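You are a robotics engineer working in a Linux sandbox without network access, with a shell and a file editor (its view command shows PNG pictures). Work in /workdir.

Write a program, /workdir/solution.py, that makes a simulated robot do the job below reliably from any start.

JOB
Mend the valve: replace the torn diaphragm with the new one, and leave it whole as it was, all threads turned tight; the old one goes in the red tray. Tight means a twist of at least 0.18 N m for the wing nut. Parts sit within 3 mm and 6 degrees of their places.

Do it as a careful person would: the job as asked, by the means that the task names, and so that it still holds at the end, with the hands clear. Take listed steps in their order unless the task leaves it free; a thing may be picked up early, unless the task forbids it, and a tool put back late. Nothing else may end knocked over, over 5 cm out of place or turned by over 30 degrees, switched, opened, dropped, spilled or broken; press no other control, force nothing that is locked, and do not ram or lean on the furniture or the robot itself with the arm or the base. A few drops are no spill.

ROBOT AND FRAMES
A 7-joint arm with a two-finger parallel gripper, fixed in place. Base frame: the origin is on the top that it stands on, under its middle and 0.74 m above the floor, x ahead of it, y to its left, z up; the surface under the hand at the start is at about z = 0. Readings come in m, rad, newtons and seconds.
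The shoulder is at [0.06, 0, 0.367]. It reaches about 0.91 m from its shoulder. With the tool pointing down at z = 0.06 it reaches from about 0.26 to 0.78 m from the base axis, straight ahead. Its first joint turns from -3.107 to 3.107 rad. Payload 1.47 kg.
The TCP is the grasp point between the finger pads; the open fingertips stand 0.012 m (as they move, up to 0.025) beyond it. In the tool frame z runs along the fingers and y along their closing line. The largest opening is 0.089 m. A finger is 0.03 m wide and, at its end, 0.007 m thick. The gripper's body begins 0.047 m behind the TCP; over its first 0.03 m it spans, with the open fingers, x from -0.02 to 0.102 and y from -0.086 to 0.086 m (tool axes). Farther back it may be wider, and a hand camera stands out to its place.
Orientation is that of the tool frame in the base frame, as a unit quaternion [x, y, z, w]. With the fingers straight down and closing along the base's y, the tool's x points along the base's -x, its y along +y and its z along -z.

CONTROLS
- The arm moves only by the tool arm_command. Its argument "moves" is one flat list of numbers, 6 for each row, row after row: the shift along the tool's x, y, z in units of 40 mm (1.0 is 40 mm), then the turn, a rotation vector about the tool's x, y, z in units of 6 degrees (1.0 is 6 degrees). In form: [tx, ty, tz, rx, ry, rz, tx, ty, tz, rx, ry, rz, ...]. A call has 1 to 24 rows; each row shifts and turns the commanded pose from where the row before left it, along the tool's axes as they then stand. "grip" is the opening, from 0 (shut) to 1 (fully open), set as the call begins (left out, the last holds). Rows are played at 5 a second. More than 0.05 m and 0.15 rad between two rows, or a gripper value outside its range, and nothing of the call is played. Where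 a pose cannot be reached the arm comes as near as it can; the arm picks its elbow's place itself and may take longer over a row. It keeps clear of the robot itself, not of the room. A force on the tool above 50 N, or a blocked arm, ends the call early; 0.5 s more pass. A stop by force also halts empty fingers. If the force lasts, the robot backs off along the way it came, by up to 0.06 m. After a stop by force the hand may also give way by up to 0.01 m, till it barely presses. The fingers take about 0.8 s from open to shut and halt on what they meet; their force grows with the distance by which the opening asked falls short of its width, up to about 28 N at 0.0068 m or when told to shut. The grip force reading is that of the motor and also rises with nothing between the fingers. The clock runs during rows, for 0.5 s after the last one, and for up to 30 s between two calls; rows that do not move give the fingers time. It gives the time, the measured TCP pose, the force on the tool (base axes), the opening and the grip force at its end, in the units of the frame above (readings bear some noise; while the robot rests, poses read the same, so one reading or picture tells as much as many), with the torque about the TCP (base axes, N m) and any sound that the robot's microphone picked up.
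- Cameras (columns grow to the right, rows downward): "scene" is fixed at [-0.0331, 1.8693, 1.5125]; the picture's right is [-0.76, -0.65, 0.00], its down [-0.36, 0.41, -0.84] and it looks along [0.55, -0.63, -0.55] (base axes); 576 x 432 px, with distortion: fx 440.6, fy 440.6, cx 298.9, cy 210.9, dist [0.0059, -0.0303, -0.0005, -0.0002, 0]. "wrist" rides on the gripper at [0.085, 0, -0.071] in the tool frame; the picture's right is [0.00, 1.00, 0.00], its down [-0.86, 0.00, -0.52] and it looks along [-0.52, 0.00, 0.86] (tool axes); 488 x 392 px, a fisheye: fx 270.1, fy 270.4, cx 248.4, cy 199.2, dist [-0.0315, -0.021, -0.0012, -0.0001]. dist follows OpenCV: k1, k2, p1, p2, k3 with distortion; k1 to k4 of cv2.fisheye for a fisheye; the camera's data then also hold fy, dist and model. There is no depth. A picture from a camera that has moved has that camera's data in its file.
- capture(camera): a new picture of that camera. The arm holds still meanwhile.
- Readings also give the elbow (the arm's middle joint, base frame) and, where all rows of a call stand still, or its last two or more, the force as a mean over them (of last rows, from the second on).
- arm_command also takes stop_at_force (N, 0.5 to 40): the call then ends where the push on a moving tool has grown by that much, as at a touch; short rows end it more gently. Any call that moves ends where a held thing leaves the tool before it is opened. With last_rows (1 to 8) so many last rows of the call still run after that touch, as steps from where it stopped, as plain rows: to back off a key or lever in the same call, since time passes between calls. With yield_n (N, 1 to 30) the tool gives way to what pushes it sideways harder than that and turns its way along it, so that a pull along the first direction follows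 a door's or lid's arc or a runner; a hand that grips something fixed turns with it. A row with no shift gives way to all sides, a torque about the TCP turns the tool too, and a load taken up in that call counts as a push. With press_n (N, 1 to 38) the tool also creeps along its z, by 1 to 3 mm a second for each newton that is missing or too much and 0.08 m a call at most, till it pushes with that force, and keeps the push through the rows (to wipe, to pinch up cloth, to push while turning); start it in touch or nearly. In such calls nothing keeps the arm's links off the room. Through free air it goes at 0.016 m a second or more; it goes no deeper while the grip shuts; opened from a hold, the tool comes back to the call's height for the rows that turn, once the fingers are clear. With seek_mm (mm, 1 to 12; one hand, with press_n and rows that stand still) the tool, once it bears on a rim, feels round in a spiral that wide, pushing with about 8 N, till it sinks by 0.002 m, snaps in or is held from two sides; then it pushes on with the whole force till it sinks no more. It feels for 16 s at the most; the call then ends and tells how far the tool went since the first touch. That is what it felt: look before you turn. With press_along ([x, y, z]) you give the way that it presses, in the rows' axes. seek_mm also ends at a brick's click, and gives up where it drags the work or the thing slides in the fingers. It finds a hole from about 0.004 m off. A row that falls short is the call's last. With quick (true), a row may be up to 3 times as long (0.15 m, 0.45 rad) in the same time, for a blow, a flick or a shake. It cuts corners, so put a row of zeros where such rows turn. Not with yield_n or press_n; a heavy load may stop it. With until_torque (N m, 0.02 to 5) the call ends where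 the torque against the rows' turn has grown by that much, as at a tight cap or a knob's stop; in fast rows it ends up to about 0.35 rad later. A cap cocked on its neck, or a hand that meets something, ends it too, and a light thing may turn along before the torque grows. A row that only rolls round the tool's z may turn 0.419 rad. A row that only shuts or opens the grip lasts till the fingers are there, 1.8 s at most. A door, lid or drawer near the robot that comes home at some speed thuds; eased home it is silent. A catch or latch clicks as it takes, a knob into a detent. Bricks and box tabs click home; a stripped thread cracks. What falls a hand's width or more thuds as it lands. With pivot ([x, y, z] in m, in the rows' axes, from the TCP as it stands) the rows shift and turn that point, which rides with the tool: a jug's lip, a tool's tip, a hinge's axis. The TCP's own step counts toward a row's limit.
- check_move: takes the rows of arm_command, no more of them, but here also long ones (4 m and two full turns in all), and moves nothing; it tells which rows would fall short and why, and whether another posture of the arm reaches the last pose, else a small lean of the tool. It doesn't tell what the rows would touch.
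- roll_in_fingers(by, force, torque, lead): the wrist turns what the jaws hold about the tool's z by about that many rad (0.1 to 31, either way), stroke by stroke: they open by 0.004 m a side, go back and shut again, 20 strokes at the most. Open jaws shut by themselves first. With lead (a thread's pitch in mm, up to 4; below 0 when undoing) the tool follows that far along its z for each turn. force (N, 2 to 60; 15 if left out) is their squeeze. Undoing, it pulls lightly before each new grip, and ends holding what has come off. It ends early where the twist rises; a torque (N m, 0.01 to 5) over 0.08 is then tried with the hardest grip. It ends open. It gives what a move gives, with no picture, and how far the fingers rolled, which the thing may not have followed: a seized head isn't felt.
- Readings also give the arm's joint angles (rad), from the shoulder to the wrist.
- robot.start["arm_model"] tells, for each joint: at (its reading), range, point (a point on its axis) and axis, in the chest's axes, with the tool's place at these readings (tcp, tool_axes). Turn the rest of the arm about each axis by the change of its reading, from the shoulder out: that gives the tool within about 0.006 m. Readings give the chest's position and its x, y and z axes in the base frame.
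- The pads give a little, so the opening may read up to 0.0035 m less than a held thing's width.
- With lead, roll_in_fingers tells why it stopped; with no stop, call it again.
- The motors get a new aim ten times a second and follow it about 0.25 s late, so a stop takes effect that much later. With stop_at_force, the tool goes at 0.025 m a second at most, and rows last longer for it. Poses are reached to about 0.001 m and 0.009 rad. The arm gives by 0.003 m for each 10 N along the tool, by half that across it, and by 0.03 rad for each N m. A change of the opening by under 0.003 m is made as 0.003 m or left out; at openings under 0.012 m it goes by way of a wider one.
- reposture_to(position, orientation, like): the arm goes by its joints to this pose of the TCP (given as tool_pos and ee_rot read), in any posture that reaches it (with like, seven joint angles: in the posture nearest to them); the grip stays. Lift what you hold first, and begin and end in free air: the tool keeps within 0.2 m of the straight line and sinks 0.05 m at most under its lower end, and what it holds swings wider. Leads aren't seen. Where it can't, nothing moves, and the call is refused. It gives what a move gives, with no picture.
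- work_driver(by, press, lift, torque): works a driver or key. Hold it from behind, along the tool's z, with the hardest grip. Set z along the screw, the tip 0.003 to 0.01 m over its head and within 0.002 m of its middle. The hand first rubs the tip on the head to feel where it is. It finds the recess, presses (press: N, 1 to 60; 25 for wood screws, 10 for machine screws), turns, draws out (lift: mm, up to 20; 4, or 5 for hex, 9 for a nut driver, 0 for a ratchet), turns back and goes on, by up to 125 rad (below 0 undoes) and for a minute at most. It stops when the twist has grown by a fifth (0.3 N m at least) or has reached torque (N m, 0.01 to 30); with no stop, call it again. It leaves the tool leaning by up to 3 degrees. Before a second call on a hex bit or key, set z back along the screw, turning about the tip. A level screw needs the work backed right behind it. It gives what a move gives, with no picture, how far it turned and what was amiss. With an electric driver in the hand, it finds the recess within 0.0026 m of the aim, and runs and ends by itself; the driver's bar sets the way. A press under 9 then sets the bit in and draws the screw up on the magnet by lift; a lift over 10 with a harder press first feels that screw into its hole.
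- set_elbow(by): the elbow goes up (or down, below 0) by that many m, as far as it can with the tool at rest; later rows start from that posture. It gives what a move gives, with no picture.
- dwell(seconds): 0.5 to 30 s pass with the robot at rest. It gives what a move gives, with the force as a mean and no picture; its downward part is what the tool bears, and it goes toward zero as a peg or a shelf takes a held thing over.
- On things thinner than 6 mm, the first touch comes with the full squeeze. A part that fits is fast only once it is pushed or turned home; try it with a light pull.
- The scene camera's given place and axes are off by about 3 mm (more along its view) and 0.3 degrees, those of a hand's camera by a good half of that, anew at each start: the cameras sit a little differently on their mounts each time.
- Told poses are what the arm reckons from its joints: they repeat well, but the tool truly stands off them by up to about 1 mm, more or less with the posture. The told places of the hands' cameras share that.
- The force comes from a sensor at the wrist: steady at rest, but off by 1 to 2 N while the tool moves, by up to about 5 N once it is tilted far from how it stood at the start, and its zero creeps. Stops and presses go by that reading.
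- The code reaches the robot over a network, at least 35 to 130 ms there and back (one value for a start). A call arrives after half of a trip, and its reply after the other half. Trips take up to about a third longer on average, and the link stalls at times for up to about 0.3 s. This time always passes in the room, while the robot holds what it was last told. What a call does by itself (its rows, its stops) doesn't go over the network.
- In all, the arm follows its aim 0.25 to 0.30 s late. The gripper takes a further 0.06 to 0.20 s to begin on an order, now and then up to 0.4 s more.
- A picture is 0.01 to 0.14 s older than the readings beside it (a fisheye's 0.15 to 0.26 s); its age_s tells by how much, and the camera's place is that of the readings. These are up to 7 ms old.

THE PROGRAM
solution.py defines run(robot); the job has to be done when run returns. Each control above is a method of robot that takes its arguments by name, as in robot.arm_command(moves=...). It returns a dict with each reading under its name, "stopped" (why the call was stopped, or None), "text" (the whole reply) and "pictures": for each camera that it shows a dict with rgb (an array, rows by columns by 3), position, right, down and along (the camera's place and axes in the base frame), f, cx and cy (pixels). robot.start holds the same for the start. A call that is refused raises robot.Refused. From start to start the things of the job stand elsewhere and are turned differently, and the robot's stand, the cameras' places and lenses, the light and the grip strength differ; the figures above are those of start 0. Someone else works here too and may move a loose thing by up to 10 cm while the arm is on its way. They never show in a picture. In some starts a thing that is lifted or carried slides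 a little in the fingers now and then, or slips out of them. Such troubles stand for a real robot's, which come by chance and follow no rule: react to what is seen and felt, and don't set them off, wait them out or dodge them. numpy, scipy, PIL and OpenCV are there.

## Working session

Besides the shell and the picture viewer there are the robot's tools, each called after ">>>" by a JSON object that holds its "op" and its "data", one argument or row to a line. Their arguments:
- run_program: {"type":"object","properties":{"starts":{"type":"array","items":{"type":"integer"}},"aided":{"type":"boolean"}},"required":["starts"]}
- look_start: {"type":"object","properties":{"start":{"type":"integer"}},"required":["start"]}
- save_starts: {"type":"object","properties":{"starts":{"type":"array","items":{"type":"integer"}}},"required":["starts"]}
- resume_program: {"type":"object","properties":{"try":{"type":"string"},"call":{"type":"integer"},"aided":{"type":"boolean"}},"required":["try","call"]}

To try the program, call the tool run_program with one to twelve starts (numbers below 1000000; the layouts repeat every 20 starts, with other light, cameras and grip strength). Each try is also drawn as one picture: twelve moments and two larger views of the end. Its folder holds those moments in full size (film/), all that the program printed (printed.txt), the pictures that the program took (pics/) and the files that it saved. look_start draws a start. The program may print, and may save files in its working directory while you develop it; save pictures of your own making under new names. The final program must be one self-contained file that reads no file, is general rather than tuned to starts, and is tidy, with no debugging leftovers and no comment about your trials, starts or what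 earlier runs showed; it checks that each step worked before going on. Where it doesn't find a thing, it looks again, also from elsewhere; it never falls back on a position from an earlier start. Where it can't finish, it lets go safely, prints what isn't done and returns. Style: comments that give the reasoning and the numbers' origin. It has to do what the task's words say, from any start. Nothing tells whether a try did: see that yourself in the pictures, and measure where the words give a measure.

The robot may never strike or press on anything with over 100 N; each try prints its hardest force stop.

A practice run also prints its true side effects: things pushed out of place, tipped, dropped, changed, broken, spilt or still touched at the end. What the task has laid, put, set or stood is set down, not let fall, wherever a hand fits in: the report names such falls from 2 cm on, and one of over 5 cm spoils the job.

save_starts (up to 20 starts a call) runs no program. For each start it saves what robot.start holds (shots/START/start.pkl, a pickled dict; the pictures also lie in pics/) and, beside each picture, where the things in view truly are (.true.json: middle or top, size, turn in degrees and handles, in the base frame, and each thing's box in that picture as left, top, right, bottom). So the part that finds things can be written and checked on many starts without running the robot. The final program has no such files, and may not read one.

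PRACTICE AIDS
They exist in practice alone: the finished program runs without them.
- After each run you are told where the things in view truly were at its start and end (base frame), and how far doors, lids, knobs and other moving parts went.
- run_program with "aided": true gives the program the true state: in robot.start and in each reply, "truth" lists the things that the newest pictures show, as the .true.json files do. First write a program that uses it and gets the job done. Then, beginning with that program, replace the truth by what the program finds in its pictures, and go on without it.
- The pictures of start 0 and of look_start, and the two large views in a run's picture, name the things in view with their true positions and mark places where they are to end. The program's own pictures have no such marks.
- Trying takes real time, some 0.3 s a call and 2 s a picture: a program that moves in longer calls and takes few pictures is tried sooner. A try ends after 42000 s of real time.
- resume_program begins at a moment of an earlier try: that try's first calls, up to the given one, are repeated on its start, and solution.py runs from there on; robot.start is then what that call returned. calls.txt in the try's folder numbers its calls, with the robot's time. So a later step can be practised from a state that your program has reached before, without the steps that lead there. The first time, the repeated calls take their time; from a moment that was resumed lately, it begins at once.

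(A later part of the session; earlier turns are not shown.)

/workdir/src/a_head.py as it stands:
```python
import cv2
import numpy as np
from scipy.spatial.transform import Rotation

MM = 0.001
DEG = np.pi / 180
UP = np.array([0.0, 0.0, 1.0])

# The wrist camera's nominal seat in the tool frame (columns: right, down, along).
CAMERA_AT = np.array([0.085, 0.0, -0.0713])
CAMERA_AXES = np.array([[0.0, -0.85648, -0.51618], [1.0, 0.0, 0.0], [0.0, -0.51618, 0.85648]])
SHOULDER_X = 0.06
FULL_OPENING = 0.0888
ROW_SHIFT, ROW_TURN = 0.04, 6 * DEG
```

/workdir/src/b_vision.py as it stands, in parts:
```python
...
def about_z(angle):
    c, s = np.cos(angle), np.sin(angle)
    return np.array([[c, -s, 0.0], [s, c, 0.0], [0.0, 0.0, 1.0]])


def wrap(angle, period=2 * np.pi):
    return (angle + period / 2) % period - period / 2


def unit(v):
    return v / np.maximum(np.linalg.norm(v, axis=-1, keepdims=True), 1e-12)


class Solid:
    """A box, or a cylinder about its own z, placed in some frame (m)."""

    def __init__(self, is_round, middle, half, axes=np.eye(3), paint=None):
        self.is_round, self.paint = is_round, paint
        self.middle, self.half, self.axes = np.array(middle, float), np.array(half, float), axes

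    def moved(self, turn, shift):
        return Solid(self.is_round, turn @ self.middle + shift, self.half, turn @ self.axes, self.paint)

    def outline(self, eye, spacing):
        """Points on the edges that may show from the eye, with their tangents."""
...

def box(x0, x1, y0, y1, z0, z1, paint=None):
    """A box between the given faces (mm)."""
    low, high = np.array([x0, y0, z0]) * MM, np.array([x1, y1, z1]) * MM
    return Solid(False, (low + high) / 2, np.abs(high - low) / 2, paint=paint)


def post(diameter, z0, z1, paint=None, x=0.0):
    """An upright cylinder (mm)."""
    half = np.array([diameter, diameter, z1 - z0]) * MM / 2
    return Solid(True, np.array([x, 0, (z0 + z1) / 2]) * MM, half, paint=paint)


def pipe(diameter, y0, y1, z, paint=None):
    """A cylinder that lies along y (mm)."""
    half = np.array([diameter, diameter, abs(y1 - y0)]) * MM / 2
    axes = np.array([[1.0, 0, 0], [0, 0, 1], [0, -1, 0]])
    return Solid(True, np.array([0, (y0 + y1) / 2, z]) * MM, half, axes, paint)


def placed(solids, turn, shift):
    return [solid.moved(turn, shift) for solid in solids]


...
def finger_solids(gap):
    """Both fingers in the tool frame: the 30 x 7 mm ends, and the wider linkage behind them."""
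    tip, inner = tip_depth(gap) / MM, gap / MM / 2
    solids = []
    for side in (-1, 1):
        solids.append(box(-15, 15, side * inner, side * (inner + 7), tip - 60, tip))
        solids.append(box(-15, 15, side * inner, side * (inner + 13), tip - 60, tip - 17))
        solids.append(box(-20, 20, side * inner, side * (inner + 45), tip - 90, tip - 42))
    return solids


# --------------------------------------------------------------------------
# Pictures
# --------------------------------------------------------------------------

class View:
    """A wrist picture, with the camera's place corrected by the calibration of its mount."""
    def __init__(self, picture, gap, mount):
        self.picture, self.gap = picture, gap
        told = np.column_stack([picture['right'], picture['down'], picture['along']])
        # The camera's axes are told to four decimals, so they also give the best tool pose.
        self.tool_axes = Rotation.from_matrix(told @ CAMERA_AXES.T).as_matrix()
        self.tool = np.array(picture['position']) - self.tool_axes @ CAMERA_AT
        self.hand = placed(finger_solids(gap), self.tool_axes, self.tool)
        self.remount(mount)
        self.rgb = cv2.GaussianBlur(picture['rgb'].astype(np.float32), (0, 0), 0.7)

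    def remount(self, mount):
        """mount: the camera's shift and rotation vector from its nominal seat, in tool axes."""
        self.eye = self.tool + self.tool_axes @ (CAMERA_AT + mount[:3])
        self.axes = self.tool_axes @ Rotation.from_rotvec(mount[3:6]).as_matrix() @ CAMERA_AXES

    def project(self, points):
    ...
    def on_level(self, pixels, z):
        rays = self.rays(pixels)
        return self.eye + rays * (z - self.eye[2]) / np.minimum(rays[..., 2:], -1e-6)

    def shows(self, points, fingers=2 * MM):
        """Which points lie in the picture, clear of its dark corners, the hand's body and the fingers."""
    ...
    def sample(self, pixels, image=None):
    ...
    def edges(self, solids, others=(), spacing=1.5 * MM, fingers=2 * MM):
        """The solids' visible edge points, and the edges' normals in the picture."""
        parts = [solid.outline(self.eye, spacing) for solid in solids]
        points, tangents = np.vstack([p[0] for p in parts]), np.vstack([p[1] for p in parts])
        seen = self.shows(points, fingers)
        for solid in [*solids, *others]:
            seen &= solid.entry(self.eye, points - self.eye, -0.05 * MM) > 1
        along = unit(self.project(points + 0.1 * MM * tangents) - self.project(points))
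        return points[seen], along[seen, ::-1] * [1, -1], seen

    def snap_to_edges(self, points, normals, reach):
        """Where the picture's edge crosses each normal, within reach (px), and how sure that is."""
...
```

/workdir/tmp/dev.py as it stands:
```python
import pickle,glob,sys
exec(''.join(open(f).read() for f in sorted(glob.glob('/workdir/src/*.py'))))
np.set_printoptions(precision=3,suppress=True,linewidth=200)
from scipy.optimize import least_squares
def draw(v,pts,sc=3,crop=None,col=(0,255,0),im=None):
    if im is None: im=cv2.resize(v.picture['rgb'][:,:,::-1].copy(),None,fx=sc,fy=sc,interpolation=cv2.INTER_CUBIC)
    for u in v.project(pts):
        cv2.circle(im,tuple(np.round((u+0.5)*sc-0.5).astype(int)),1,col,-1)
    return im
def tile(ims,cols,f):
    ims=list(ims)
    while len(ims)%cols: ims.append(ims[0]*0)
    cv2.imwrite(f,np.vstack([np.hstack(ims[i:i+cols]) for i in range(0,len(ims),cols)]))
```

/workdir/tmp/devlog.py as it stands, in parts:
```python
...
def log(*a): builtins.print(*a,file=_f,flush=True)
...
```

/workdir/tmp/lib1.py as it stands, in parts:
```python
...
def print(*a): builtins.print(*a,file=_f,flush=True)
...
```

View /workdir/tmp/a.png

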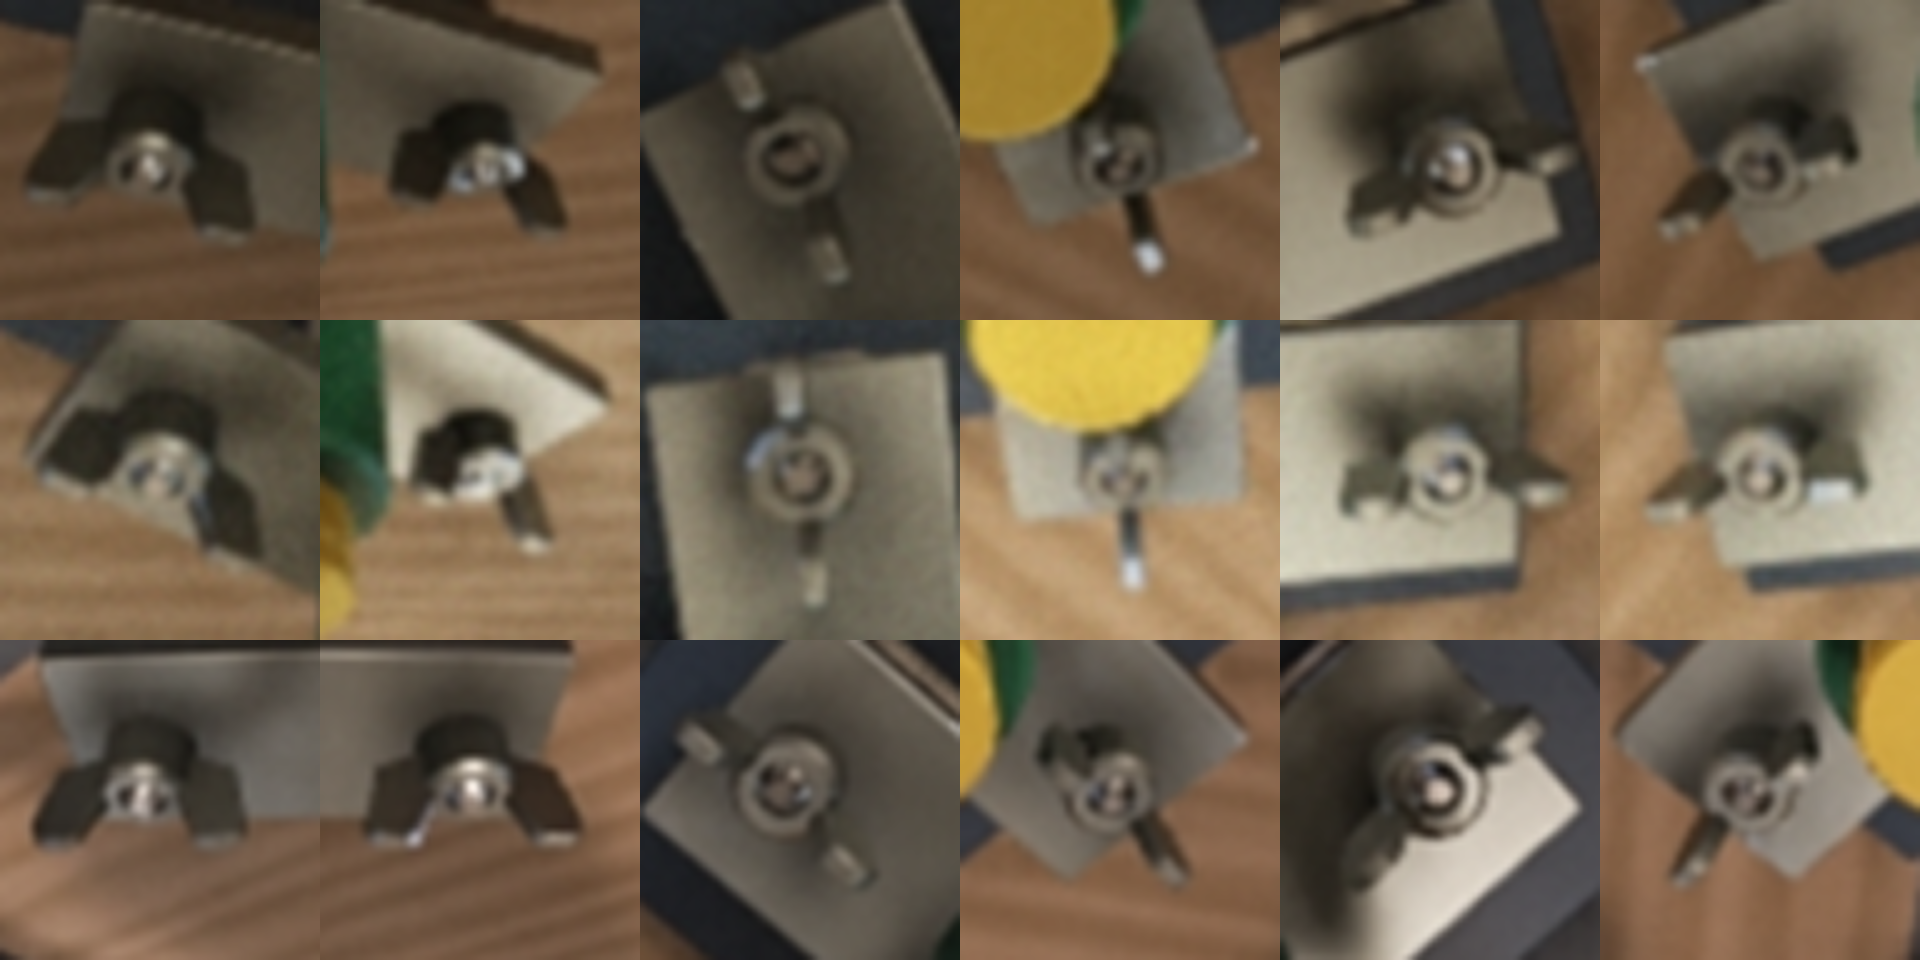

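```bash
cd /workdir && python3 - <<'E'
s=open('src/b_vision.py').read()
s=s.replace("""    def __init__(self, is_round, middle, half, axes=np.eye(3), paint=None):
        self.is_round, self.paint = is_round, paint
""","""    def __init__(self, is_round, middle, half, axes=np.eye(3)):
        self.is_round = is_round
""").replace("turn @ self.axes, self.paint)","turn @ self.axes)")
s=s.replace("z0, z1, paint=None):","z0, z1):").replace(", paint=paint)",")").replace("z1, paint=None, x=0.0","z1, x=0.0").replace("z, paint=None)","z)").replace("half, axes, paint)","half, axes)")
s=s.replace("""        return points[seen], along[seen, ::-1] * [1, -1], seen
""","""        return points[seen], along[seen, ::-1] * [1, -1]
""")
s=s.replace("""        self.rgb = cv2.GaussianBlur(picture['rgb'].astype(np.float32), (0, 0), 0.7)
""","""        self.rgb = cv2.GaussianBlur(picture['rgb'].astype(np.float32), (0, 0), 0.7)
""")
s=s.rstrip()+'''

    @cached_property
    def edge_maps(self):
        """For eight directions of the normal, how surely such an edge passes near each pixel."""
        colour = np.sqrt(self.rgb + 8)
        dx, dy = (cv2.Sobel(colour, cv2.CV_32F, *order) / 8 for order in ((1, 0), (0, 1)))
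        slopes = [np.linalg.norm(dx * np.cos(a) + dy * np.sin(a), axis=2) for a in np.arange(8) * np.pi / 8]
        maps = [np.clip((slopes[k] - slopes[k - 4] - 0.15) / 0.8, 0, 1).astype(np.float32) for k in range(8)]
        return np.array([cv2.GaussianBlur(m, (0, 0), 1.0) for m in maps])

    @cached_property
    def tints(self):
        """Log red, green and blue against the bench's wood, which takes out the light's strength and cast."""
        logs = np.log(self.rgb + 6)
        red, green, blue = np.moveaxis(logs, 2, 0)
        woody = (abs(red - green - 0.3) < 0.17) & (abs(green - blue - 0.33) < 0.22)
        woody[:, :100] = woody[:, -100:] = woody[-130:] = False
        return logs - (np.median(logs[woody], axis=0) if woody.sum() > 500 else np.log([150, 115, 85])).astype(np.float32)

    def painted(self, paint):
        """Mask of the pixels that have one of the PAINTS."""
        return PAINTS[paint](*np.moveaxis(self.tints, 2, 0)).astype(np.float32)

    def plan(self, paint, points):
        """Which of the points show, in that paint."""
        return (self.sample(self.project(points), self.painted(paint))[:, 0] > 0.5) & self.shows(points)


# Limits lie halfway between each colour's tint and that of the nearest other colour in the scene.
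PAINTS = {
    'wood': lambda r, g, b: (abs(r - g) < 0.08) & (abs(b - g) < 0.10) & (g < 0.24) & (g > -0.9),
    'red': lambda r, g, b: r - g > 0.4,
    'yellow': lambda r, g, b: (g - b > 0.18) & (g - r > -0.1) & (g - r < 0.3) & (g > -0.6),
    'green': lambda r, g, b: (g - r > 0.55) & (g - b > -0.25),
    'blue': lambda r, g, b: (b - r > 0.62) & (b - g > 0.38),
}


def agreement(view, solids, others=()):
    """The share of the solids' visible edges that the picture confirms to about a pixel."""
    points, normals = view.edges(solids, others)
    if len(points) < 12:
        return 0.0
    found, sure = view.snap_to_edges(points, normals, 2.0)
    return float(np.mean(sure * np.exp(-0.5 * ((found - view.project(points)) ** 2).sum(1))))


SHIFTS = np.eye(6)[:2]
SHIFTS_AND_YAW = np.eye(6)[[0, 1, 5]]


def fit_edges(views, solids, position, axes, others=(), freedom=SHIFTS_AND_YAW, reaches=(5, 3, 2, 2), mount=None):
    """Move a model until its edges lie on those in the pictures; returns its position and axes.

    freedom lists the twists (shift, rotation vector) that it may make. If a mount is given, the
    camera's seat is fitted with it, in place."""
    size = max(np.linalg.norm(solid.middle) + solid.half.max() for solid in solids)
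    twists = freedom * np.repeat([MM, MM / size], 3)
    seats = np.diag([MM] * 3 + [3 * MM] * 3) if mount is not None else np.zeros((0, 6))
    for reach in reaches:
        misses, slopes, weights = [], [], []
        for view in views:
            points, normals = view.edges(placed(solids, axes, position), others, max(MM, size / 40))
            if not len(points):
                continue
            found, sure = view.snap_to_edges(points, normals, reach)
            pixels = view.project(points)
            moved = [view.project(points + t[:3] + np.cross(t[3:], points - position)) for t in twists]
            for seat in seats:
                view.remount(mount + seat)
                moved.append(view.project(points))
            misses.append(((found - pixels) * normals).sum(1))
            slopes.append(np.column_stack([((m - pixels) * normals).sum(1) for m in moved]))
            weights.append(sure)
        if not misses:
            break
        miss, slope, sure = np.concatenate(misses), np.vstack(slopes), np.concatenate(weights)
        step, tether = np.zeros(slope.shape[1]), np.zeros(slope.shape[1])
        if mount is not None:
            tether[len(twists):] = mount / np.diag(seats)
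        # Edges that belong to something else are weighted down; the seat is tied to its nominal place.
        stiffness = np.r_[np.full(len(twists), 0.3), np.full(len(seats), 4.0)]
        for _ in range(5):
            weight = sure / (1 + ((miss - slope @ step) / (0.3 * reach)) ** 2)
            step = np.linalg.solve(slope.T @ (slope * weight[:, None]) + np.diag(stiffness),
                                   slope.T @ (weight * miss) - stiffness * tether)
        twist = step[:len(twists)] @ twists
        position, axes = position + twist[:3], Rotation.from_rotvec(twist[3:]).as_matrix() @ axes
        if mount is not None:
            mount += step[len(twists):] @ seats
            for view in views:
                view.remount(mount)
    return position, axes


def likely_poses(view, solids, middle, radius, attitudes, count):
    """Try a model in each attitude all over a level patch; returns the poses that meet the most edges.

    Within a tile of 48 mm the model looks alike, so its outline is worked out once a tile."""
    tile = 48 * MM
    size = max(np.linalg.norm(solid.middle) + solid.half.max() for solid in solids)
    fine = np.linspace(-tile / 2, tile / 2, 25)
    fine = np.stack(np.meshgrid(fine, fine), -1).reshape(-1, 2)
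    tiles = np.arange(-round(radius / tile), round(radius / tile) + 1) * tile
    height, width = view.rgb.shape[:2]
    poses = []
    for offset in ([x, y, 0] for x in tiles for y in tiles if np.hypot(x, y) < radius + tile / 2):
        for axes in attitudes:
            shape = placed(solids, axes, middle + offset)
            points, normals = view.edges(shape, spacing=size / 12, fingers=-5 * MM)
            if len(points) < 20:
                break
            pixels = view.project(points)
            slopes = np.array([(view.project(points + s) - view.project(points - s)) / (2 * tile / 3)
                               for s in np.eye(3)[:2] * tile / 3])
            u, v = np.moveaxis(np.rint(pixels + np.tensordot(fine, slopes, 1)).astype(int), 2, 0)
            kinds = np.rint(np.arctan2(normals[:, 1], normals[:, 0]) / np.pi * 8).astype(int) % 8
            merit = view.edge_maps[kinds, v.clip(0, height - 1), u.clip(0, width - 1)].sum(1) / (len(points) + 10)
            poses.append((merit.max(), middle + offset + [*fine[merit.argmax()], 0], axes))
    poses.sort(key=lambda pose: -pose[0])
    return [pose[1:] for pose in poses[:count]]
'''
open('src/b_vision.py','w').write(s)
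h=open('src/a_head.py').read()
h=h.replace("import cv2\n","from functools import cached_property\n\nimport cv2\n")
open('src/a_head.py','w').write(h)
E
cat > src/d_parts.py <<'E'


# --------------------------------------------------------------------------
# The valve and its parts (mm; sizes fitted to pictures of them from many sides)
# --------------------------------------------------------------------------

STUD_X = 43.0

# x runs from stud to stud; the thin port and the coil's terminals point to -y.
VALVE_BODY = [
    box(-75, 75, -55, 55, 0, 13.6), post(43, 13.6, 45), box(-53.5, 53.5, -10.5, 10.5, 13.6, 23),
    pipe(14.7, -15, -50.2, 28), pipe(26, 15, 49.2, 29),
    *(post(11, 23, 69, x) for x in (-STUD_X, STUD_X)), *(post(4.6, 69, 85, x) for x in (-STUD_X, STUD_X))]


def wing(side):
    axes = Rotation.from_rotvec([0, side * 24 * DEG, 0]).as_matrix()
    return Solid(False, np.array([side * 9, 0, 10]) * MM, np.array([3.2, 1.4, 6]) * MM, axes)


class Part:
    """A loose part: its shape with z = 0 at its foot, its seat on the valve, its grip, and where it is now.

    grip is the TCP's height over the foot, width what the fingers read when they hold it, and
    period the turn after which it looks the same (0 for a round one). Its x is the tool's x."""

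    def __init__(self, name, solids, seat, grip, width, opening, period=0.0, paint=None, x=0.0, yaw=0.0):
        self.name, self.solids, self.period, self.paint = name, solids, period, paint
        self.seat, self.seat_yaw = np.array([x, 0, seat]) * MM, yaw
        self.grip, self.width, self.opening = grip * MM, width * MM, opening * MM
        rim = np.vstack([solid.outline(UP, 2 * MM)[0] for solid in solids])
        self.radius, self.height = np.hypot(rim[:, 0], rim[:, 1]).max(), rim[:, 2].max()
        self.where, self.position, self.axes = 'valve', None, np.eye(3)

    @property
    def shape(self):
        return placed(self.solids, self.axes, self.position)


def make_parts():
    diaphragm = [post(26, 0, 4), post(15, 4, 18)]
    nut = [post(11.7, 0, 9), wing(-1), wing(1)]
    return {part.name: part for part in (
        Part('cap', [post(24, 0, 11.5)], 106, 26.5, 24, 46, paint='yellow'),
        Part('coil', [post(33.8, 0, 28.5), box(15, 21, -8, 8, 4, 22)], 75, 43, 33.8, 54, 360 * DEG, 'green',
             yaw=-90 * DEG),
        Part('first wing nut', nut, 75, 27, 12, 36, 180 * DEG, x=STUD_X),
        Part('second wing nut', nut, 75, 27, 12, 36, 180 * DEG, x=-STUD_X),
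        Part('bracket', [box(-55, 55, -17, 17, 0, 5.7)], 69, 25.8, 33.8, 54, 180 * DEG),
        Part('bonnet', [post(42, 0, 24), post(14.9, 24, 68)], 45, 67, 14.8, 38),
        Part('plunger', [post(8, 0, 30)], 55, 40, 7.9, 32),
        Part('torn diaphragm', diaphragm, 45, 33, 8, 34),
        Part('new diaphragm', diaphragm, 45, 33, 8, 34, paint='blue'))}
E
cat > tmp/t1.py <<'E'
exec(open('tmp/dev.py').read())
import time
ims=[]
for s in [7,14,13,3,0,16]:
    for n in ['s0','s1']:
        d=pickle.load(open('runs/015_start%d/%s.pkl'%(s,n),'rb')); v=View(d['pic'],d['gap'],np.zeros(6))
        im=(v.picture['rgb'][:,:,::-1]*0.5).astype(np.uint8)
        for p,c in [('wood',(40,90,130)),('red',(0,0,255)),('yellow',(0,255,255)),('green',(0,255,0)),('blue',(255,0,0))]: im[v.painted(p)>0]=c
        ims.append(im)
tile(ims,4,'tmp/a.png')
E
python3 tmp/t1.py
```

```text
(no output)
```

View /workdir/tmp/a.png

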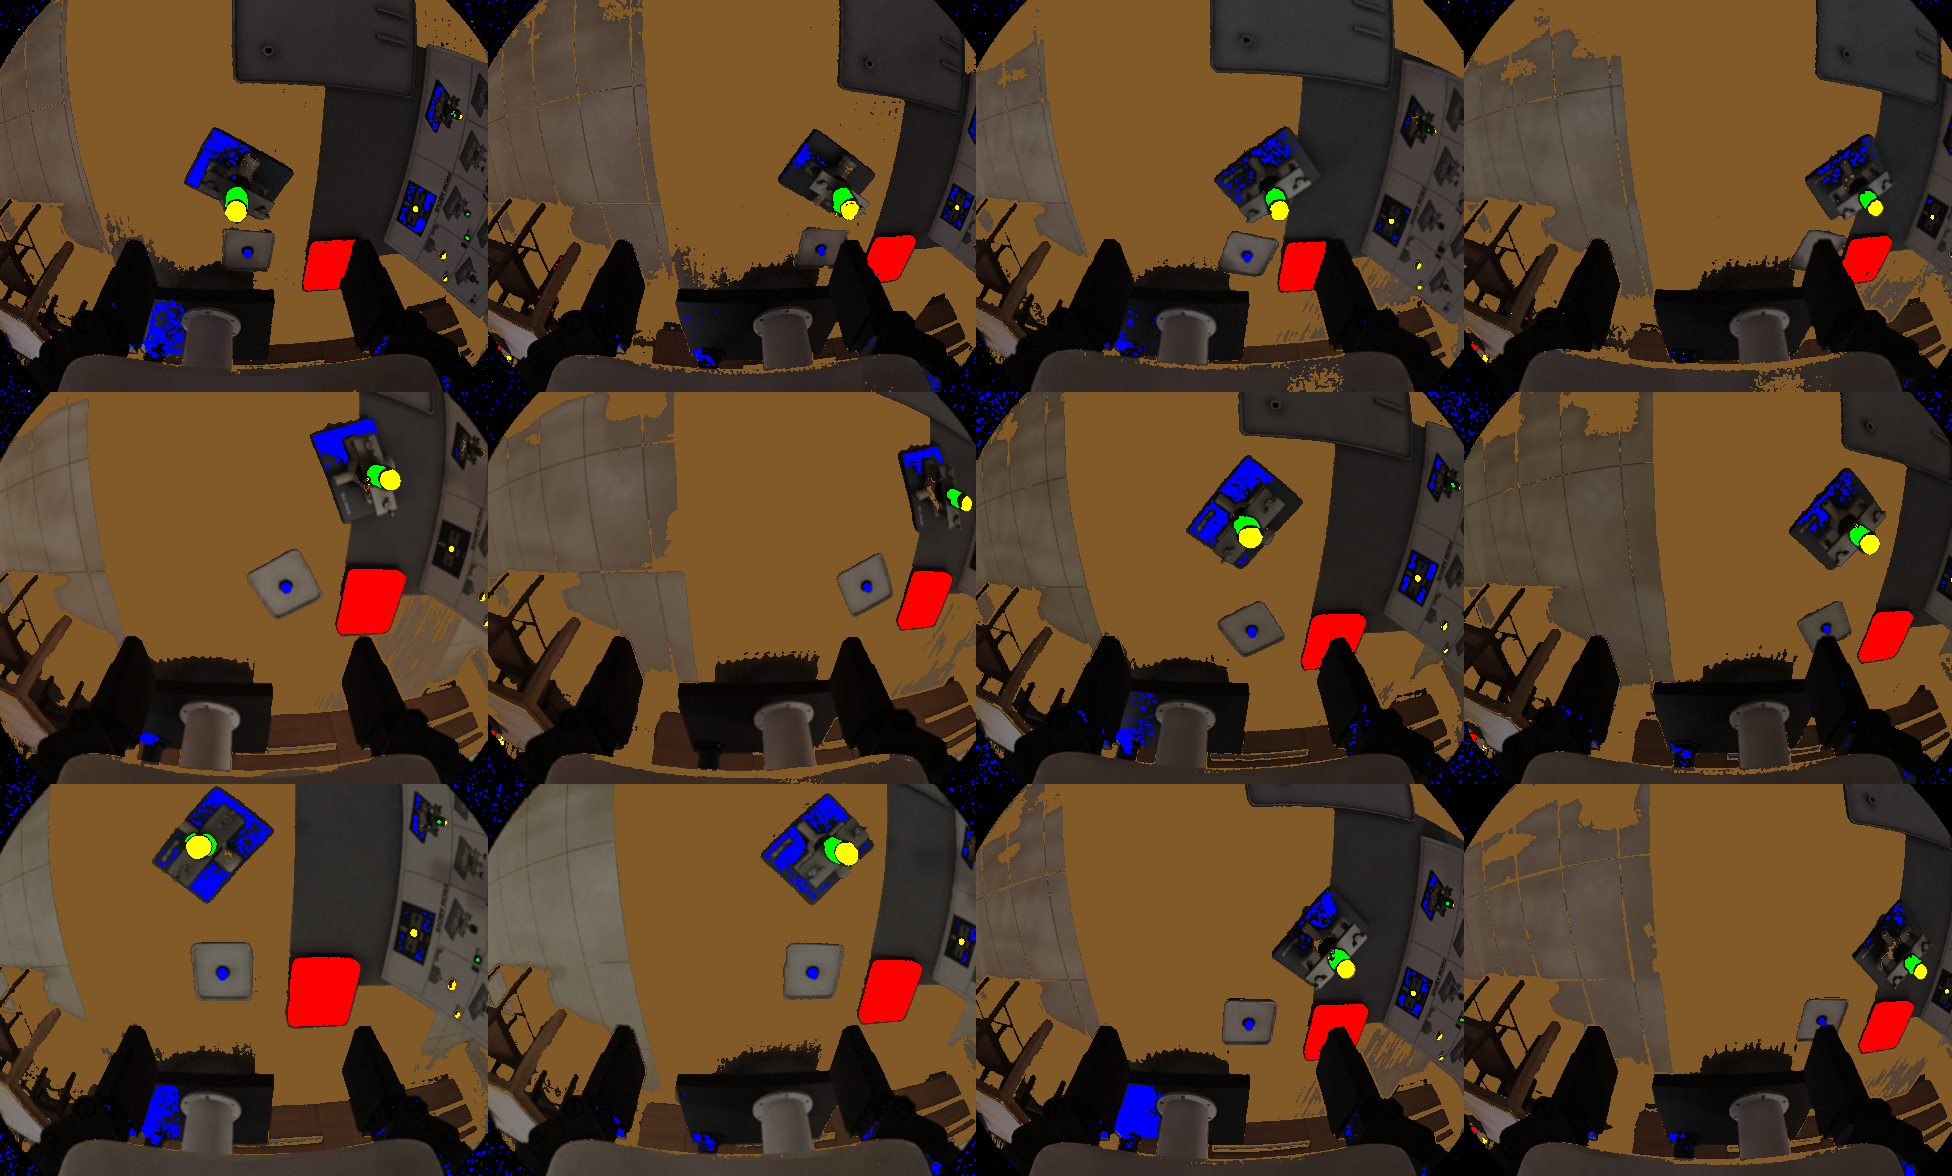

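```bash
cd /workdir && cat > src/c_arm.py <<'E'


# --------------------------------------------------------------------------
# The arm
# --------------------------------------------------------------------------

class Trouble(Exception):
    """A step that did not work."""


class Dropped(Trouble):
    """The held part has left the fingers."""


def pointing_down(yaw, lean=0.0):
    """Tool axes with the camera's side towards yaw; lean tips the fingers towards that side."""
    return about_z(yaw) @ np.diag([1.0, -1.0, -1.0]) @ Rotation.from_rotvec([0, lean, 0]).as_matrix()


def yaw_of(axes):
    return np.arctan2(axes[1, 0], axes[0, 0])


def bearing(point):
    """Direction of a point from the first joint's axis. With the camera turned that way the
    last joint is in the middle of its range of +-175 degrees."""
    return np.arctan2(point[1], point[0] - SHOULDER_X)


def reach_of(point):
    return np.hypot(point[..., 0] - SHOULDER_X, point[..., 1])


def at_height(point, z):
    return np.array([point[0], point[1], z], float)


def rows_between(start, start_axes, end, end_axes, step, turn):
    """Rows along a straight line, rolling the way that keeps the last joint in its range."""
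    here, there = bearing(start), bearing(end)
    roll = there + wrap(yaw_of(end_axes) - there) - here - wrap(yaw_of(start_axes) - here)
    tilt = Rotation.from_matrix((about_z(roll) @ start_axes).T @ end_axes).as_rotvec()
    count = max(1, int(np.ceil(max(np.linalg.norm(end - start) / step, (abs(roll) + np.linalg.norm(tilt)) / turn))))
    stages = [about_z(roll * t) @ start_axes @ Rotation.from_rotvec(tilt * t).as_matrix()
              for t in np.linspace(0, 1, count + 1)]
    return [[*(a.T @ (end - start) / count / ROW_SHIFT), *(Rotation.from_matrix(a.T @ b).as_rotvec() / ROW_TURN)]
            for a, b in zip(stages, stages[1:])]


class Arm:
    """Turns poses in the base frame into rows. Rows count from the commanded pose, which the
    robot doesn't tell, so it is tracked here and pulled towards the measured one in free air."""

    def __init__(self, robot):
        self.robot, self.now = robot, robot.start
        self.aim, self.aim_axes = self.position, self.axes
        self.mount = np.zeros(6)

    @property
    def position(self):
        return np.array(self.now['tool_pos'], float)

    @property
    def axes(self):
        return Rotation.from_quat(self.now['ee_rot']).as_matrix()

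    @property
    def force(self):
        return np.array(self.now['force'], float)

    @property
    def twist(self):
        """The torque about the vertical; above 0 it resists a clockwise turn."""
        return self.now['moment'][2]

    @property
    def gap(self):
        return self.now['finger_gap']

    def play(self, rows, opening=None, **options):
        if opening is not None:
            options['grip'] = float(np.clip(opening / FULL_OPENING, 0, 1))
        self.now = self.robot.arm_command(moves=[float(x) for row in rows for x in row], **options)
        return self.now['stopped']

    def rest(self, rows=3, opening=None):
        """Stand still, to let the fingers move or to get the force as a mean."""
        self.play([STILL] * rows, opening)
        return self.force

    def resync(self):
        self.aim, self.aim_axes = self.position, self.axes

    def move(self, position, axes=None, step=30 * MM, turn=0.14, free=True, before=0, after=0, **options):
        """Go in a straight line, with so many rows of rest before and after.
        Returns why the robot stopped short, or None."""
        position = np.array(position, float)
        axes = self.aim_axes if axes is None else axes
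        start, start_axes = self.aim, self.aim_axes
        rows = [STILL] * before + rows_between(start, start_axes, position, axes, step, turn) + [STILL] * after
        self.aim, self.aim_axes = position, axes
        calls = -(-len(rows) // 24)
        for part in np.array_split(np.array(rows, float), calls):
            stopped = self.play(part, **options)
            if stopped:
                # After a touch the commanded pose lies on the row's line, as far as the tool got.
                way = unit(position - start)
                self.aim = start + way * (way @ (self.position - start))
                if 'line' not in stopped or np.abs(axes - start_axes).max() > 0.02:
                    self.resync()
                return stopped
        if free:
            # Poses scatter by up to 1 mm and 0.009 rad; more than that is a drift of the tracked pose.
            miss = self.position - self.aim
            twist = Rotation.from_matrix(self.aim_axes.T @ self.axes).as_rotvec()
            self.aim = self.aim + miss * (1.0 if np.linalg.norm(miss) > 1.8 * MM else 0.3)
            self.aim_axes = self.aim_axes @ Rotation.from_rotvec(
                twist * (1.0 if np.linalg.norm(twist) > 0.012 else 0.3)).as_matrix()
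        return None

    def settle(self, position, axes, within):
        """Step on until the measured place is that near, sideways, to the wanted one."""
        for _ in range(4):
            miss = self.position - position
            if np.linalg.norm(miss[:2]) < within and abs(miss[2]) < 1.2 * MM:
                break
            self.aim = self.aim + 0.6 * (self.position - self.aim)
            self.move(position, axes, free=False, after=1)

    def reaches(self, *poses):
        """Whether straight lines through these poses are in reach from here."""
        rows, last = [], (self.aim, self.aim_axes)
        for pose in poses:
            rows += rows_between(*last, *pose, step=0.2, turn=1.0)
            last = pose
        return 'every row is in reach' in self.robot.check_move(moves=[float(x) for row in rows for x in row])['text']

    def reposture(self, position, axes):
        """Go by the joints into the elbow-up posture."""
        roll = wrap(bearing(position) - yaw_of(axes))
        self.now = self.robot.reposture_to(
            position=[float(x) for x in position], orientation=Rotation.from_matrix(axes).as_quat().tolist(),
            like=[float(bearing(position)), 0.2, 0.0, 2.2, 0.0, 0.7, float(roll)])
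        self.aim, self.aim_axes = np.array(position, float), axes

    def look(self):
        self.now = {**self.now, **self.robot.capture(camera='wrist')}
        return View(self.now['pictures']['wrist'], self.gap, self.mount)
E
python3 - <<'E'
h=open('/workdir/src/a_head.py').read()
if 'STILL' not in h: h+="STILL = [0.0] * 6\n"
open('/workdir/src/a_head.py','w').write(h)
E
cat > src/e_scene.py <<'E'


# --------------------------------------------------------------------------
# What is where
# --------------------------------------------------------------------------

# The bench within the arm's reach, in cells of 4 mm.
CELL = 4 * MM
BENCH = np.stack(np.meshgrid(np.arange(0.04, 0.78, CELL), np.arange(-0.48, 0.42, CELL), [0.0], indexing='ij'), -1)[:, :, 0]


def clearance(mask):
    """Distance of each cell from the nearest one outside the mask, with specks of noise closed."""
    mask = cv2.morphologyEx(mask.astype(np.uint8), cv2.MORPH_CLOSE, np.ones((2, 2), np.uint8))
    return cv2.distanceTransform(np.pad(mask, 1), cv2.DIST_L2, 5)[1:-1, 1:-1] * CELL


def bench_map(views, paint, z=0.0):
    """The cells that show that paint at that height in any of the views."""
    cells = BENCH.reshape(-1, 3) + z * UP
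    return np.any([view.plan(paint, cells) for view in views], axis=0).reshape(BENCH.shape[:2])


def blobs(view, paint, z):
    """Middles of the patches of one paint, largest first, taken to lie at that height."""
    _, _, stats, middles = cv2.connectedComponentsWithStats(view.painted(paint).astype(np.uint8))
    order = [k for k in 1 + np.argsort(-stats[1:, cv2.CC_STAT_AREA]) if stats[k, cv2.CC_STAT_AREA] >= 12]
    points = view.on_level(middles[order], z)
    return points[view.shows(points) & (reach_of(points) < 0.8)] if order else points


def paint_share(view, solid, paint):
    """How much of a solid's outline in the picture is filled with that paint."""
    rim = solid.outline(view.eye, 2 * MM)[0]
    inner = solid.middle + 0.75 * (rim - solid.middle)
    inner = inner[view.shows(inner, 0.0)]
    return float(view.sample(view.project(inner), view.painted(paint)).mean()) if len(inner) else 0.0


def turns_of(period, step):
    return [about_z(angle) for angle in np.arange(0, max(period, 0.01) - 0.001, step)]


class Scene:
    """The valve, its parts and the free bench, as last seen."""

    def __init__(self):
        self.parts = make_parts()
        self.parts['new diaphragm'].where = 'lost'
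        self.position, self.axes = None, np.eye(3)
        self.bare = None

    def set_valve(self, position, axes):
        self.position, self.axes = position, axes
        for part in self.having('valve'):
            part.position, part.axes = self.seat_of(part)

    def seat_of(self, part):
        return self.position + self.axes @ part.seat, self.axes @ about_z(part.seat_yaw)

    def having(self, *places):
        return [part for part in self.parts.values() if part.where in places]

    def solids(self, *places, without=None):
        return [solid for part in self.having(*places) if part is not without for solid in part.shape]

    def all_but(self, part):
        """Every known solid except that part's."""
        body = placed(VALVE_BODY, self.axes, self.position) if self.position is not None else []
        return body + self.solids('valve', 'bench', 'hand', without=part)

    @property
    def valve_model(self):
        """The body with the large parts that are on it, in the valve's frame."""
        large = [part for part in self.having('valve') if part.radius > 20 * MM or part.name == 'cap']
        return VALVE_BODY + [s for part in large for s in placed(part.solids, about_z(part.seat_yaw), part.seat)]

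    @property
    def top(self):
        return max([85 * MM] + [part.position[2] + part.height for part in self.having('valve', 'bench')])

    def search_valve(self, view, middles, radius):
        """Look for the valve round each of these places, at any turn."""
        model, best = self.valve_model, (0.0, None, None)
        for middle in middles:
            for pose in likely_poses(view, model, at_height(middle, 0), radius, turns_of(2 * np.pi, 6 * DEG), 6):
                pose = fit_edges([view], model, *pose, reaches=(6, 4, 3, 2))
                best = max(best, (agreement(view, placed(model, pose[1], pose[0])), *pose), key=lambda b: b[0])
        if best[0] > VALVE_SEEN:
            self.set_valve(*best[1:])
        return best[0] > VALVE_SEEN

    def track_valve(self, view):
        """Follow the valve's body from its last place; False if it isn't there."""
        others = self.solids('valve', 'bench', 'hand')
        position, axes = fit_edges([view], VALVE_BODY, self.position, self.axes, others, reaches=(6, 3, 2, 2))
        if agreement(view, placed(VALVE_BODY, axes, position), others) < VALVE_SEEN:
            return False
        self.set_valve(position, axes)
        return True

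    def calibrate(self, views, mount):
        """Fit the camera's seat together with the valve, which all the views must agree on."""
        nuts = [s for part in self.having('valve') if 'nut' in part.name for s in part.shape]
        self.set_valve(*fit_edges(views, self.valve_model, self.position, self.axes, nuts,
                                  reaches=(8, 6, 4, 3, 2, 2), mount=mount))
        model = placed(self.valve_model, self.axes, self.position)
        return min(agreement(view, model, nuts) for view in views) > VALVE_SEEN

    def read_wings(self, nut, views):
        """Find which way the wings of a nut on the valve stand."""
        others = self.all_but(nut)
        angles = np.arange(-90, 90, 4) * DEG
        merit = [sum(agreement(view, placed(nut.solids[1:], self.axes @ about_z(angle), nut.position), others)
                     for view in views) for angle in angles]
        nut.seat_yaw = angles[np.argmax(cv2.blur(np.tile(merit, 3), (1, 3))[len(angles):-len(angles)])]
        self.set_valve(self.position, self.axes)

    def rate(self, view, part, position, axes, reaches=(4, 3, 2, 2)):
        """Fit a part that stands about there; returns how well it fits, and its pose."""
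        others = self.all_but(part)
        position, axes = fit_edges([view], part.solids, position, axes, others,
                                   SHIFTS_AND_YAW if part.period else SHIFTS, reaches)
        shape = placed(part.solids, axes, position)
        merit = agreement(view, shape, others)
        if part.paint and paint_share(view, max(shape, key=lambda s: s.half[2]), part.paint) < 0.3:
            merit = 0.0
        return merit, position, axes

    def track_part(self, view, part):
        """Follow a standing part from its last place; False if it isn't there."""
        merit, position, axes = self.rate(view, part, part.position, part.axes)
        if merit > PART_SEEN:
            part.position, part.axes = position, axes
        return merit > PART_SEEN

    def search_part(self, view, part, middles, radius):
        """Look for a standing part round each of these places."""
        best = (0.0, None, None)
        for middle in middles:
            for pose in likely_poses(view, part.solids, middle, radius, turns_of(part.period, 12 * DEG), 12):
                best = max(best, self.rate(view, part, *pose), key=lambda b: b[0])
        if best[0] > PART_SEEN:
            part.where, part.position, part.axes = 'bench', *best[1:]
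        return best[0] > PART_SEEN

    def hand_fits(self, position, axes, opening, part):
        """Whether the hand at that pose stays 3 mm clear of everything known but that part."""
        points = np.vstack([solid.outline(UP, 4 * MM)[0] for solid in self.all_but(part)])
        for solid in placed(finger_solids(opening) + [HAND_BODY], axes, position):
            if (np.abs((points - solid.middle) @ solid.axes) < solid.half + 3 * MM).all(1).any():
                return False
        return True

    def free_spots(self, part):
        """Places on bare wood to park a part, the best first: near the valve, with room for the fingers."""
        cells = BENCH.reshape(-1, 3)
        from_valve = np.linalg.norm(cells - self.position, axis=1)
        room = np.minimum(clearance(self.bare).ravel(), from_valve - 110 * MM)
        for other in self.having('bench'):
            room = np.minimum(room, np.linalg.norm(cells - at_height(other.position, 0), axis=1) - other.radius - 12 * MM)
        # Between 0.3 and 0.58 m from the shoulder's axis the tool points down at any roll.
        usable = (room > part.radius + 8 * MM) & (abs(reach_of(cells) - 0.44) < 0.14)
        cost = from_valve + 3 * np.maximum(part.radius + 28 * MM - room, 0) + 0.3 * abs(reach_of(cells) - 0.44)
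        return cells[usable][np.argsort(cost[usable])]
E
python3 - <<'E'
s=open('/workdir/src/d_parts.py').read()
s=s.replace("STUD_X = 43.0\n","STUD_X = 43.0\nVALVE_SEEN, PART_SEEN = 0.42, 0.42\n")
open('/workdir/src/d_parts.py','w').write(s)
s=open('/workdir/src/b_vision.py').read()
s=s.replace("""    return solids


# ---""","""    return solids


# The gripper's body and the camera, with a margin for what is wider farther back.
HAND_BODY = box(-45, 108, -88, 88, -200, -47)


# ---""",1)
open('/workdir/src/b_vision.py','w').write(s)
E
cat > tmp/t2.py <<'E'
exec(open('tmp/dev.py').read())
import time
ims=[]
for s in [7,14,13,3,0,16]:
    L=lambda n:pickle.load(open('runs/015_start%d/%s.pkl'%(s,n),'rb'))
    V=lambda n:View(L(n)['pic'],L(n)['gap'],np.zeros(6))
    T={t['name']:t for n in ['s0','k1'] for t in L(n)['truth']}; b=T['fill valve body']
    sc=Scene(); v=V('s0'); t=time.time()
    ok=sc.search_valve(v,blobs(v,'yellow',.114)[:1],0)
    err=lambda:((sc.position[:2]-b['centre'][:2])*1e3,round(np.degrees(wrap(yaw_of(sc.axes)-b['yaw']*DEG)),2))
    print(s,ok,err(),round(agreement(v,placed(sc.valve_model,sc.axes,sc.position)),2),round(time.time()-t,1))
    m=np.zeros(6); vs=[V('k%d'%k) for k in range(4)]; t=time.time(); ok=sc.calibrate(vs,m); print('  cal',ok,err(),m*1e3,round(time.time()-t,1))
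    for n in ['first wing nut','second wing nut']: sc.read_wings(sc.parts[n],vs); print('  wings',np.degrees(sc.parts[n].seat_yaw).round(),end='')
    print([round(agreement(v,placed(VALVE_BODY,sc.axes,sc.position),sc.solids('valve')),2) for v in vs])
    vs=[V('s0'),V('s1')]; [v.remount(m) for v in vs]
    p=sc.parts['new diaphragm']; t=time.time(); ok=sc.search_part(vs[0],p,[at_height(x,.004) for x in blobs(vs[0],'blue',.015)[:12]],0)
    print('  dia',ok,ok and ((p.position[:2]-T['new diaphragm']['centre'][:2])*1e3,sc.rate(vs[0],p,p.position,p.axes)[0]),round(time.time()-t,1))
    sc.bare=bench_map(vs,'wood'); im=cv2.cvtColor((np.clip(clearance(sc.bare)*3000,0,150)+sc.bare*50).astype(np.uint8),cv2.COLOR_GRAY2BGR)
    im[bench_map(vs,'red',.012)]=(0,0,200)
    for p in list(sc.parts.values())[:7]:
        p.where='hand'; sp=sc.free_spots(p)
        p.where,p.position='bench',sp[0]; cv2.circle(im,(int((sp[0][1]+.48)/CELL),int((sp[0][0]-.04)/CELL)),int(p.radius/CELL)+1,(0,255,0))
    ims.append(cv2.resize(im[::-1,::-1],None,fx=2.5,fy=2.5,interpolation=0))
tile(ims,3,'tmp/a.png')
E
python3 tmp/t2.py
```

```text
7 True (array([1.569, 1.642]), np.float64(0.26)) 0.78 0.9
  cal True (array([0.306, 0.029]), np.float64(0.23)) [ 0.107 -0.33  -0.361 -3.206 -2.656  0.256] 0.3
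  wings -2.0  wings -2.0[0.83, 0.79, 0.83, 0.76]
  dia True (array([2.185, 0.221]), 0.5956573521684253) 0.3
14 True (array([-1.4  ,  1.854]), np.float64(-0.63)) 0.71 0.9
  cal True (array([-0.785,  0.393]), np.float64(-0.58)) [ 0.505  0.707 -2.373 -0.676 -0.31  -0.442] 0.3
  wings 2.0  wings -2.0[0.67, 0.77, 0.73, 0.79]
  dia True (array([ 1.082, -0.357]), 0.5397502853391971) 0.3
13 True (array([ 0.222, -0.062]), np.float64(-0.22)) 0.74 0.9
  cal True (array([-0.366,  0.25 ]), np.float64(-0.02)) [-0.162  0.055  0.952 -2.269 -0.935  0.002] 0.3
  wings 2.0  wings 2.0[0.77, 0.62, 0.73, 0.64]
  dia True (array([ 0.636, -1.224]), 0.54495012087339) 0.1
3 True (array([ 0.91, -0.65]), np.float64(0.09)) 0.78 0.9
  cal True (array([ 0.584, -0.57 ]), np.float64(0.38)) [ 0.365  0.161  1.421  1.886 -2.112 -0.307] 0.3
  wings 2.0  wings -2.0[0.69, 0.8, 0.72, 0.78]
  dia True (array([0.837, 1.533]), 0.6210924595254151) 0.3
0 True (array([ 1.254, -0.71 ]), np.float64(0.42)) 0.83 0.9
  cal True (array([ 0.553, -0.224]), np.float64(0.39)) [-0.093 -0.596 -0.318 -0.981 -0.031  0.383] 0.3
  wings 2.0  wings 2.0[0.7, 0.82, 0.75, 0.85]
  dia True (array([ 2.003, -2.003]), 0.55261475875183) 0.3
16 True (array([3.47 , 0.899]), np.float64(-0.49)) 0.78 0.8
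  cal True (array([ 0.834, -0.157]), np.float64(-0.57)) [-0.427  0.952  0.703 -2.888 -4.538 -0.579] 0.3
  wings 2.0  wings -2.0[0.71, 0.72, 0.75, 0.76]
  dia True (array([ 3.703, -1.675]), 0.613982562724619) 0.3
```

View /workdir/tmp/a.png

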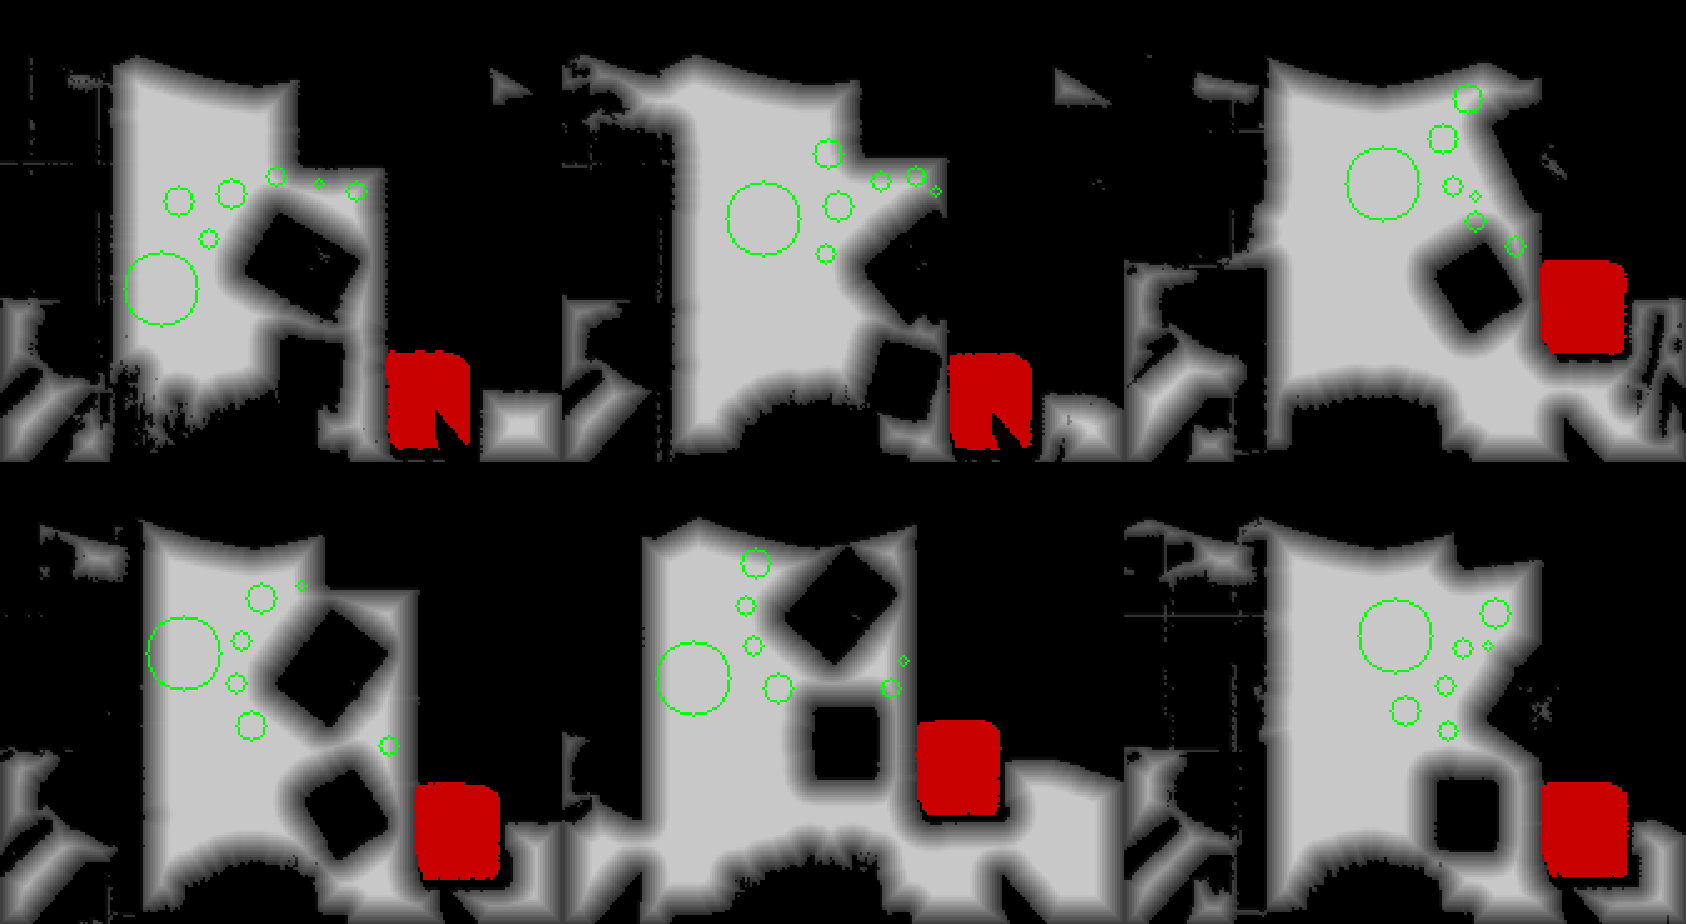

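```bash
cd /workdir && python3 - <<'E'
s=open('src/e_scene.py').read()
i=s.index("    def free_spots")
s=s[:i]+'''    def choose_spot(self, part):
        """Reserve a place on bare wood for a part: near the valve, with room all round for the fingers."""
        cells = BENCH.reshape(-1, 3)
        from_valve = np.linalg.norm(cells - self.position, axis=1)
        room = np.minimum(clearance(self.bare).ravel(), from_valve - 100 * MM)
        for other in self.parts.values():
            place = other.position if other.where == 'bench' else other.spot
            if other is not part and place is not None:
                margin = 70 * MM if other.name == 'new diaphragm' else other.radius
                room = np.minimum(room, np.linalg.norm(cells - at_height(place, 0), axis=1) - margin)
        # Between 0.3 and 0.58 m from the shoulder's axis the tool points down at any roll.
        usable = (room > part.radius + 12 * MM) & (abs(reach_of(cells) - 0.44) < 0.14)
        if not usable.any():
            raise Trouble(f'there is no free place for the {part.name}')
        wanted = min(part.radius + 48 * MM, 88 * MM)
        cost = from_valve + 6 * np.maximum(wanted - room, 0) + 0.3 * abs(reach_of(cells) - 0.44)
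        part.spot = cells[usable][np.argmin(cost[usable])]
'''
open('src/e_scene.py','w').write(s)
s=open('src/d_parts.py').read()
s=s.replace("""        self.where, self.position, self.axes = 'valve', None, np.eye(3)
""","""        self.where, self.position, self.axes = 'valve', None, np.eye(3)
        self.spot = self.hold = None
""")
open('src/d_parts.py','w').write(s)
s=open('tmp/t2.py').read()
s=s.replace("""    for p in list(sc.parts.values())[:7]:
        p.where='hand'; sp=sc.free_spots(p)
        p.where,p.position='bench',sp[0];""","""    for p in sorted(list(sc.parts.values())[:7],key=lambda p:-p.radius):
        sc.choose_spot(p); sp=[p.spot];""")
open('tmp/t2.py','w').write(s)
E
python3 tmp/t2.py >/dev/null
```

```text
(no output)
```

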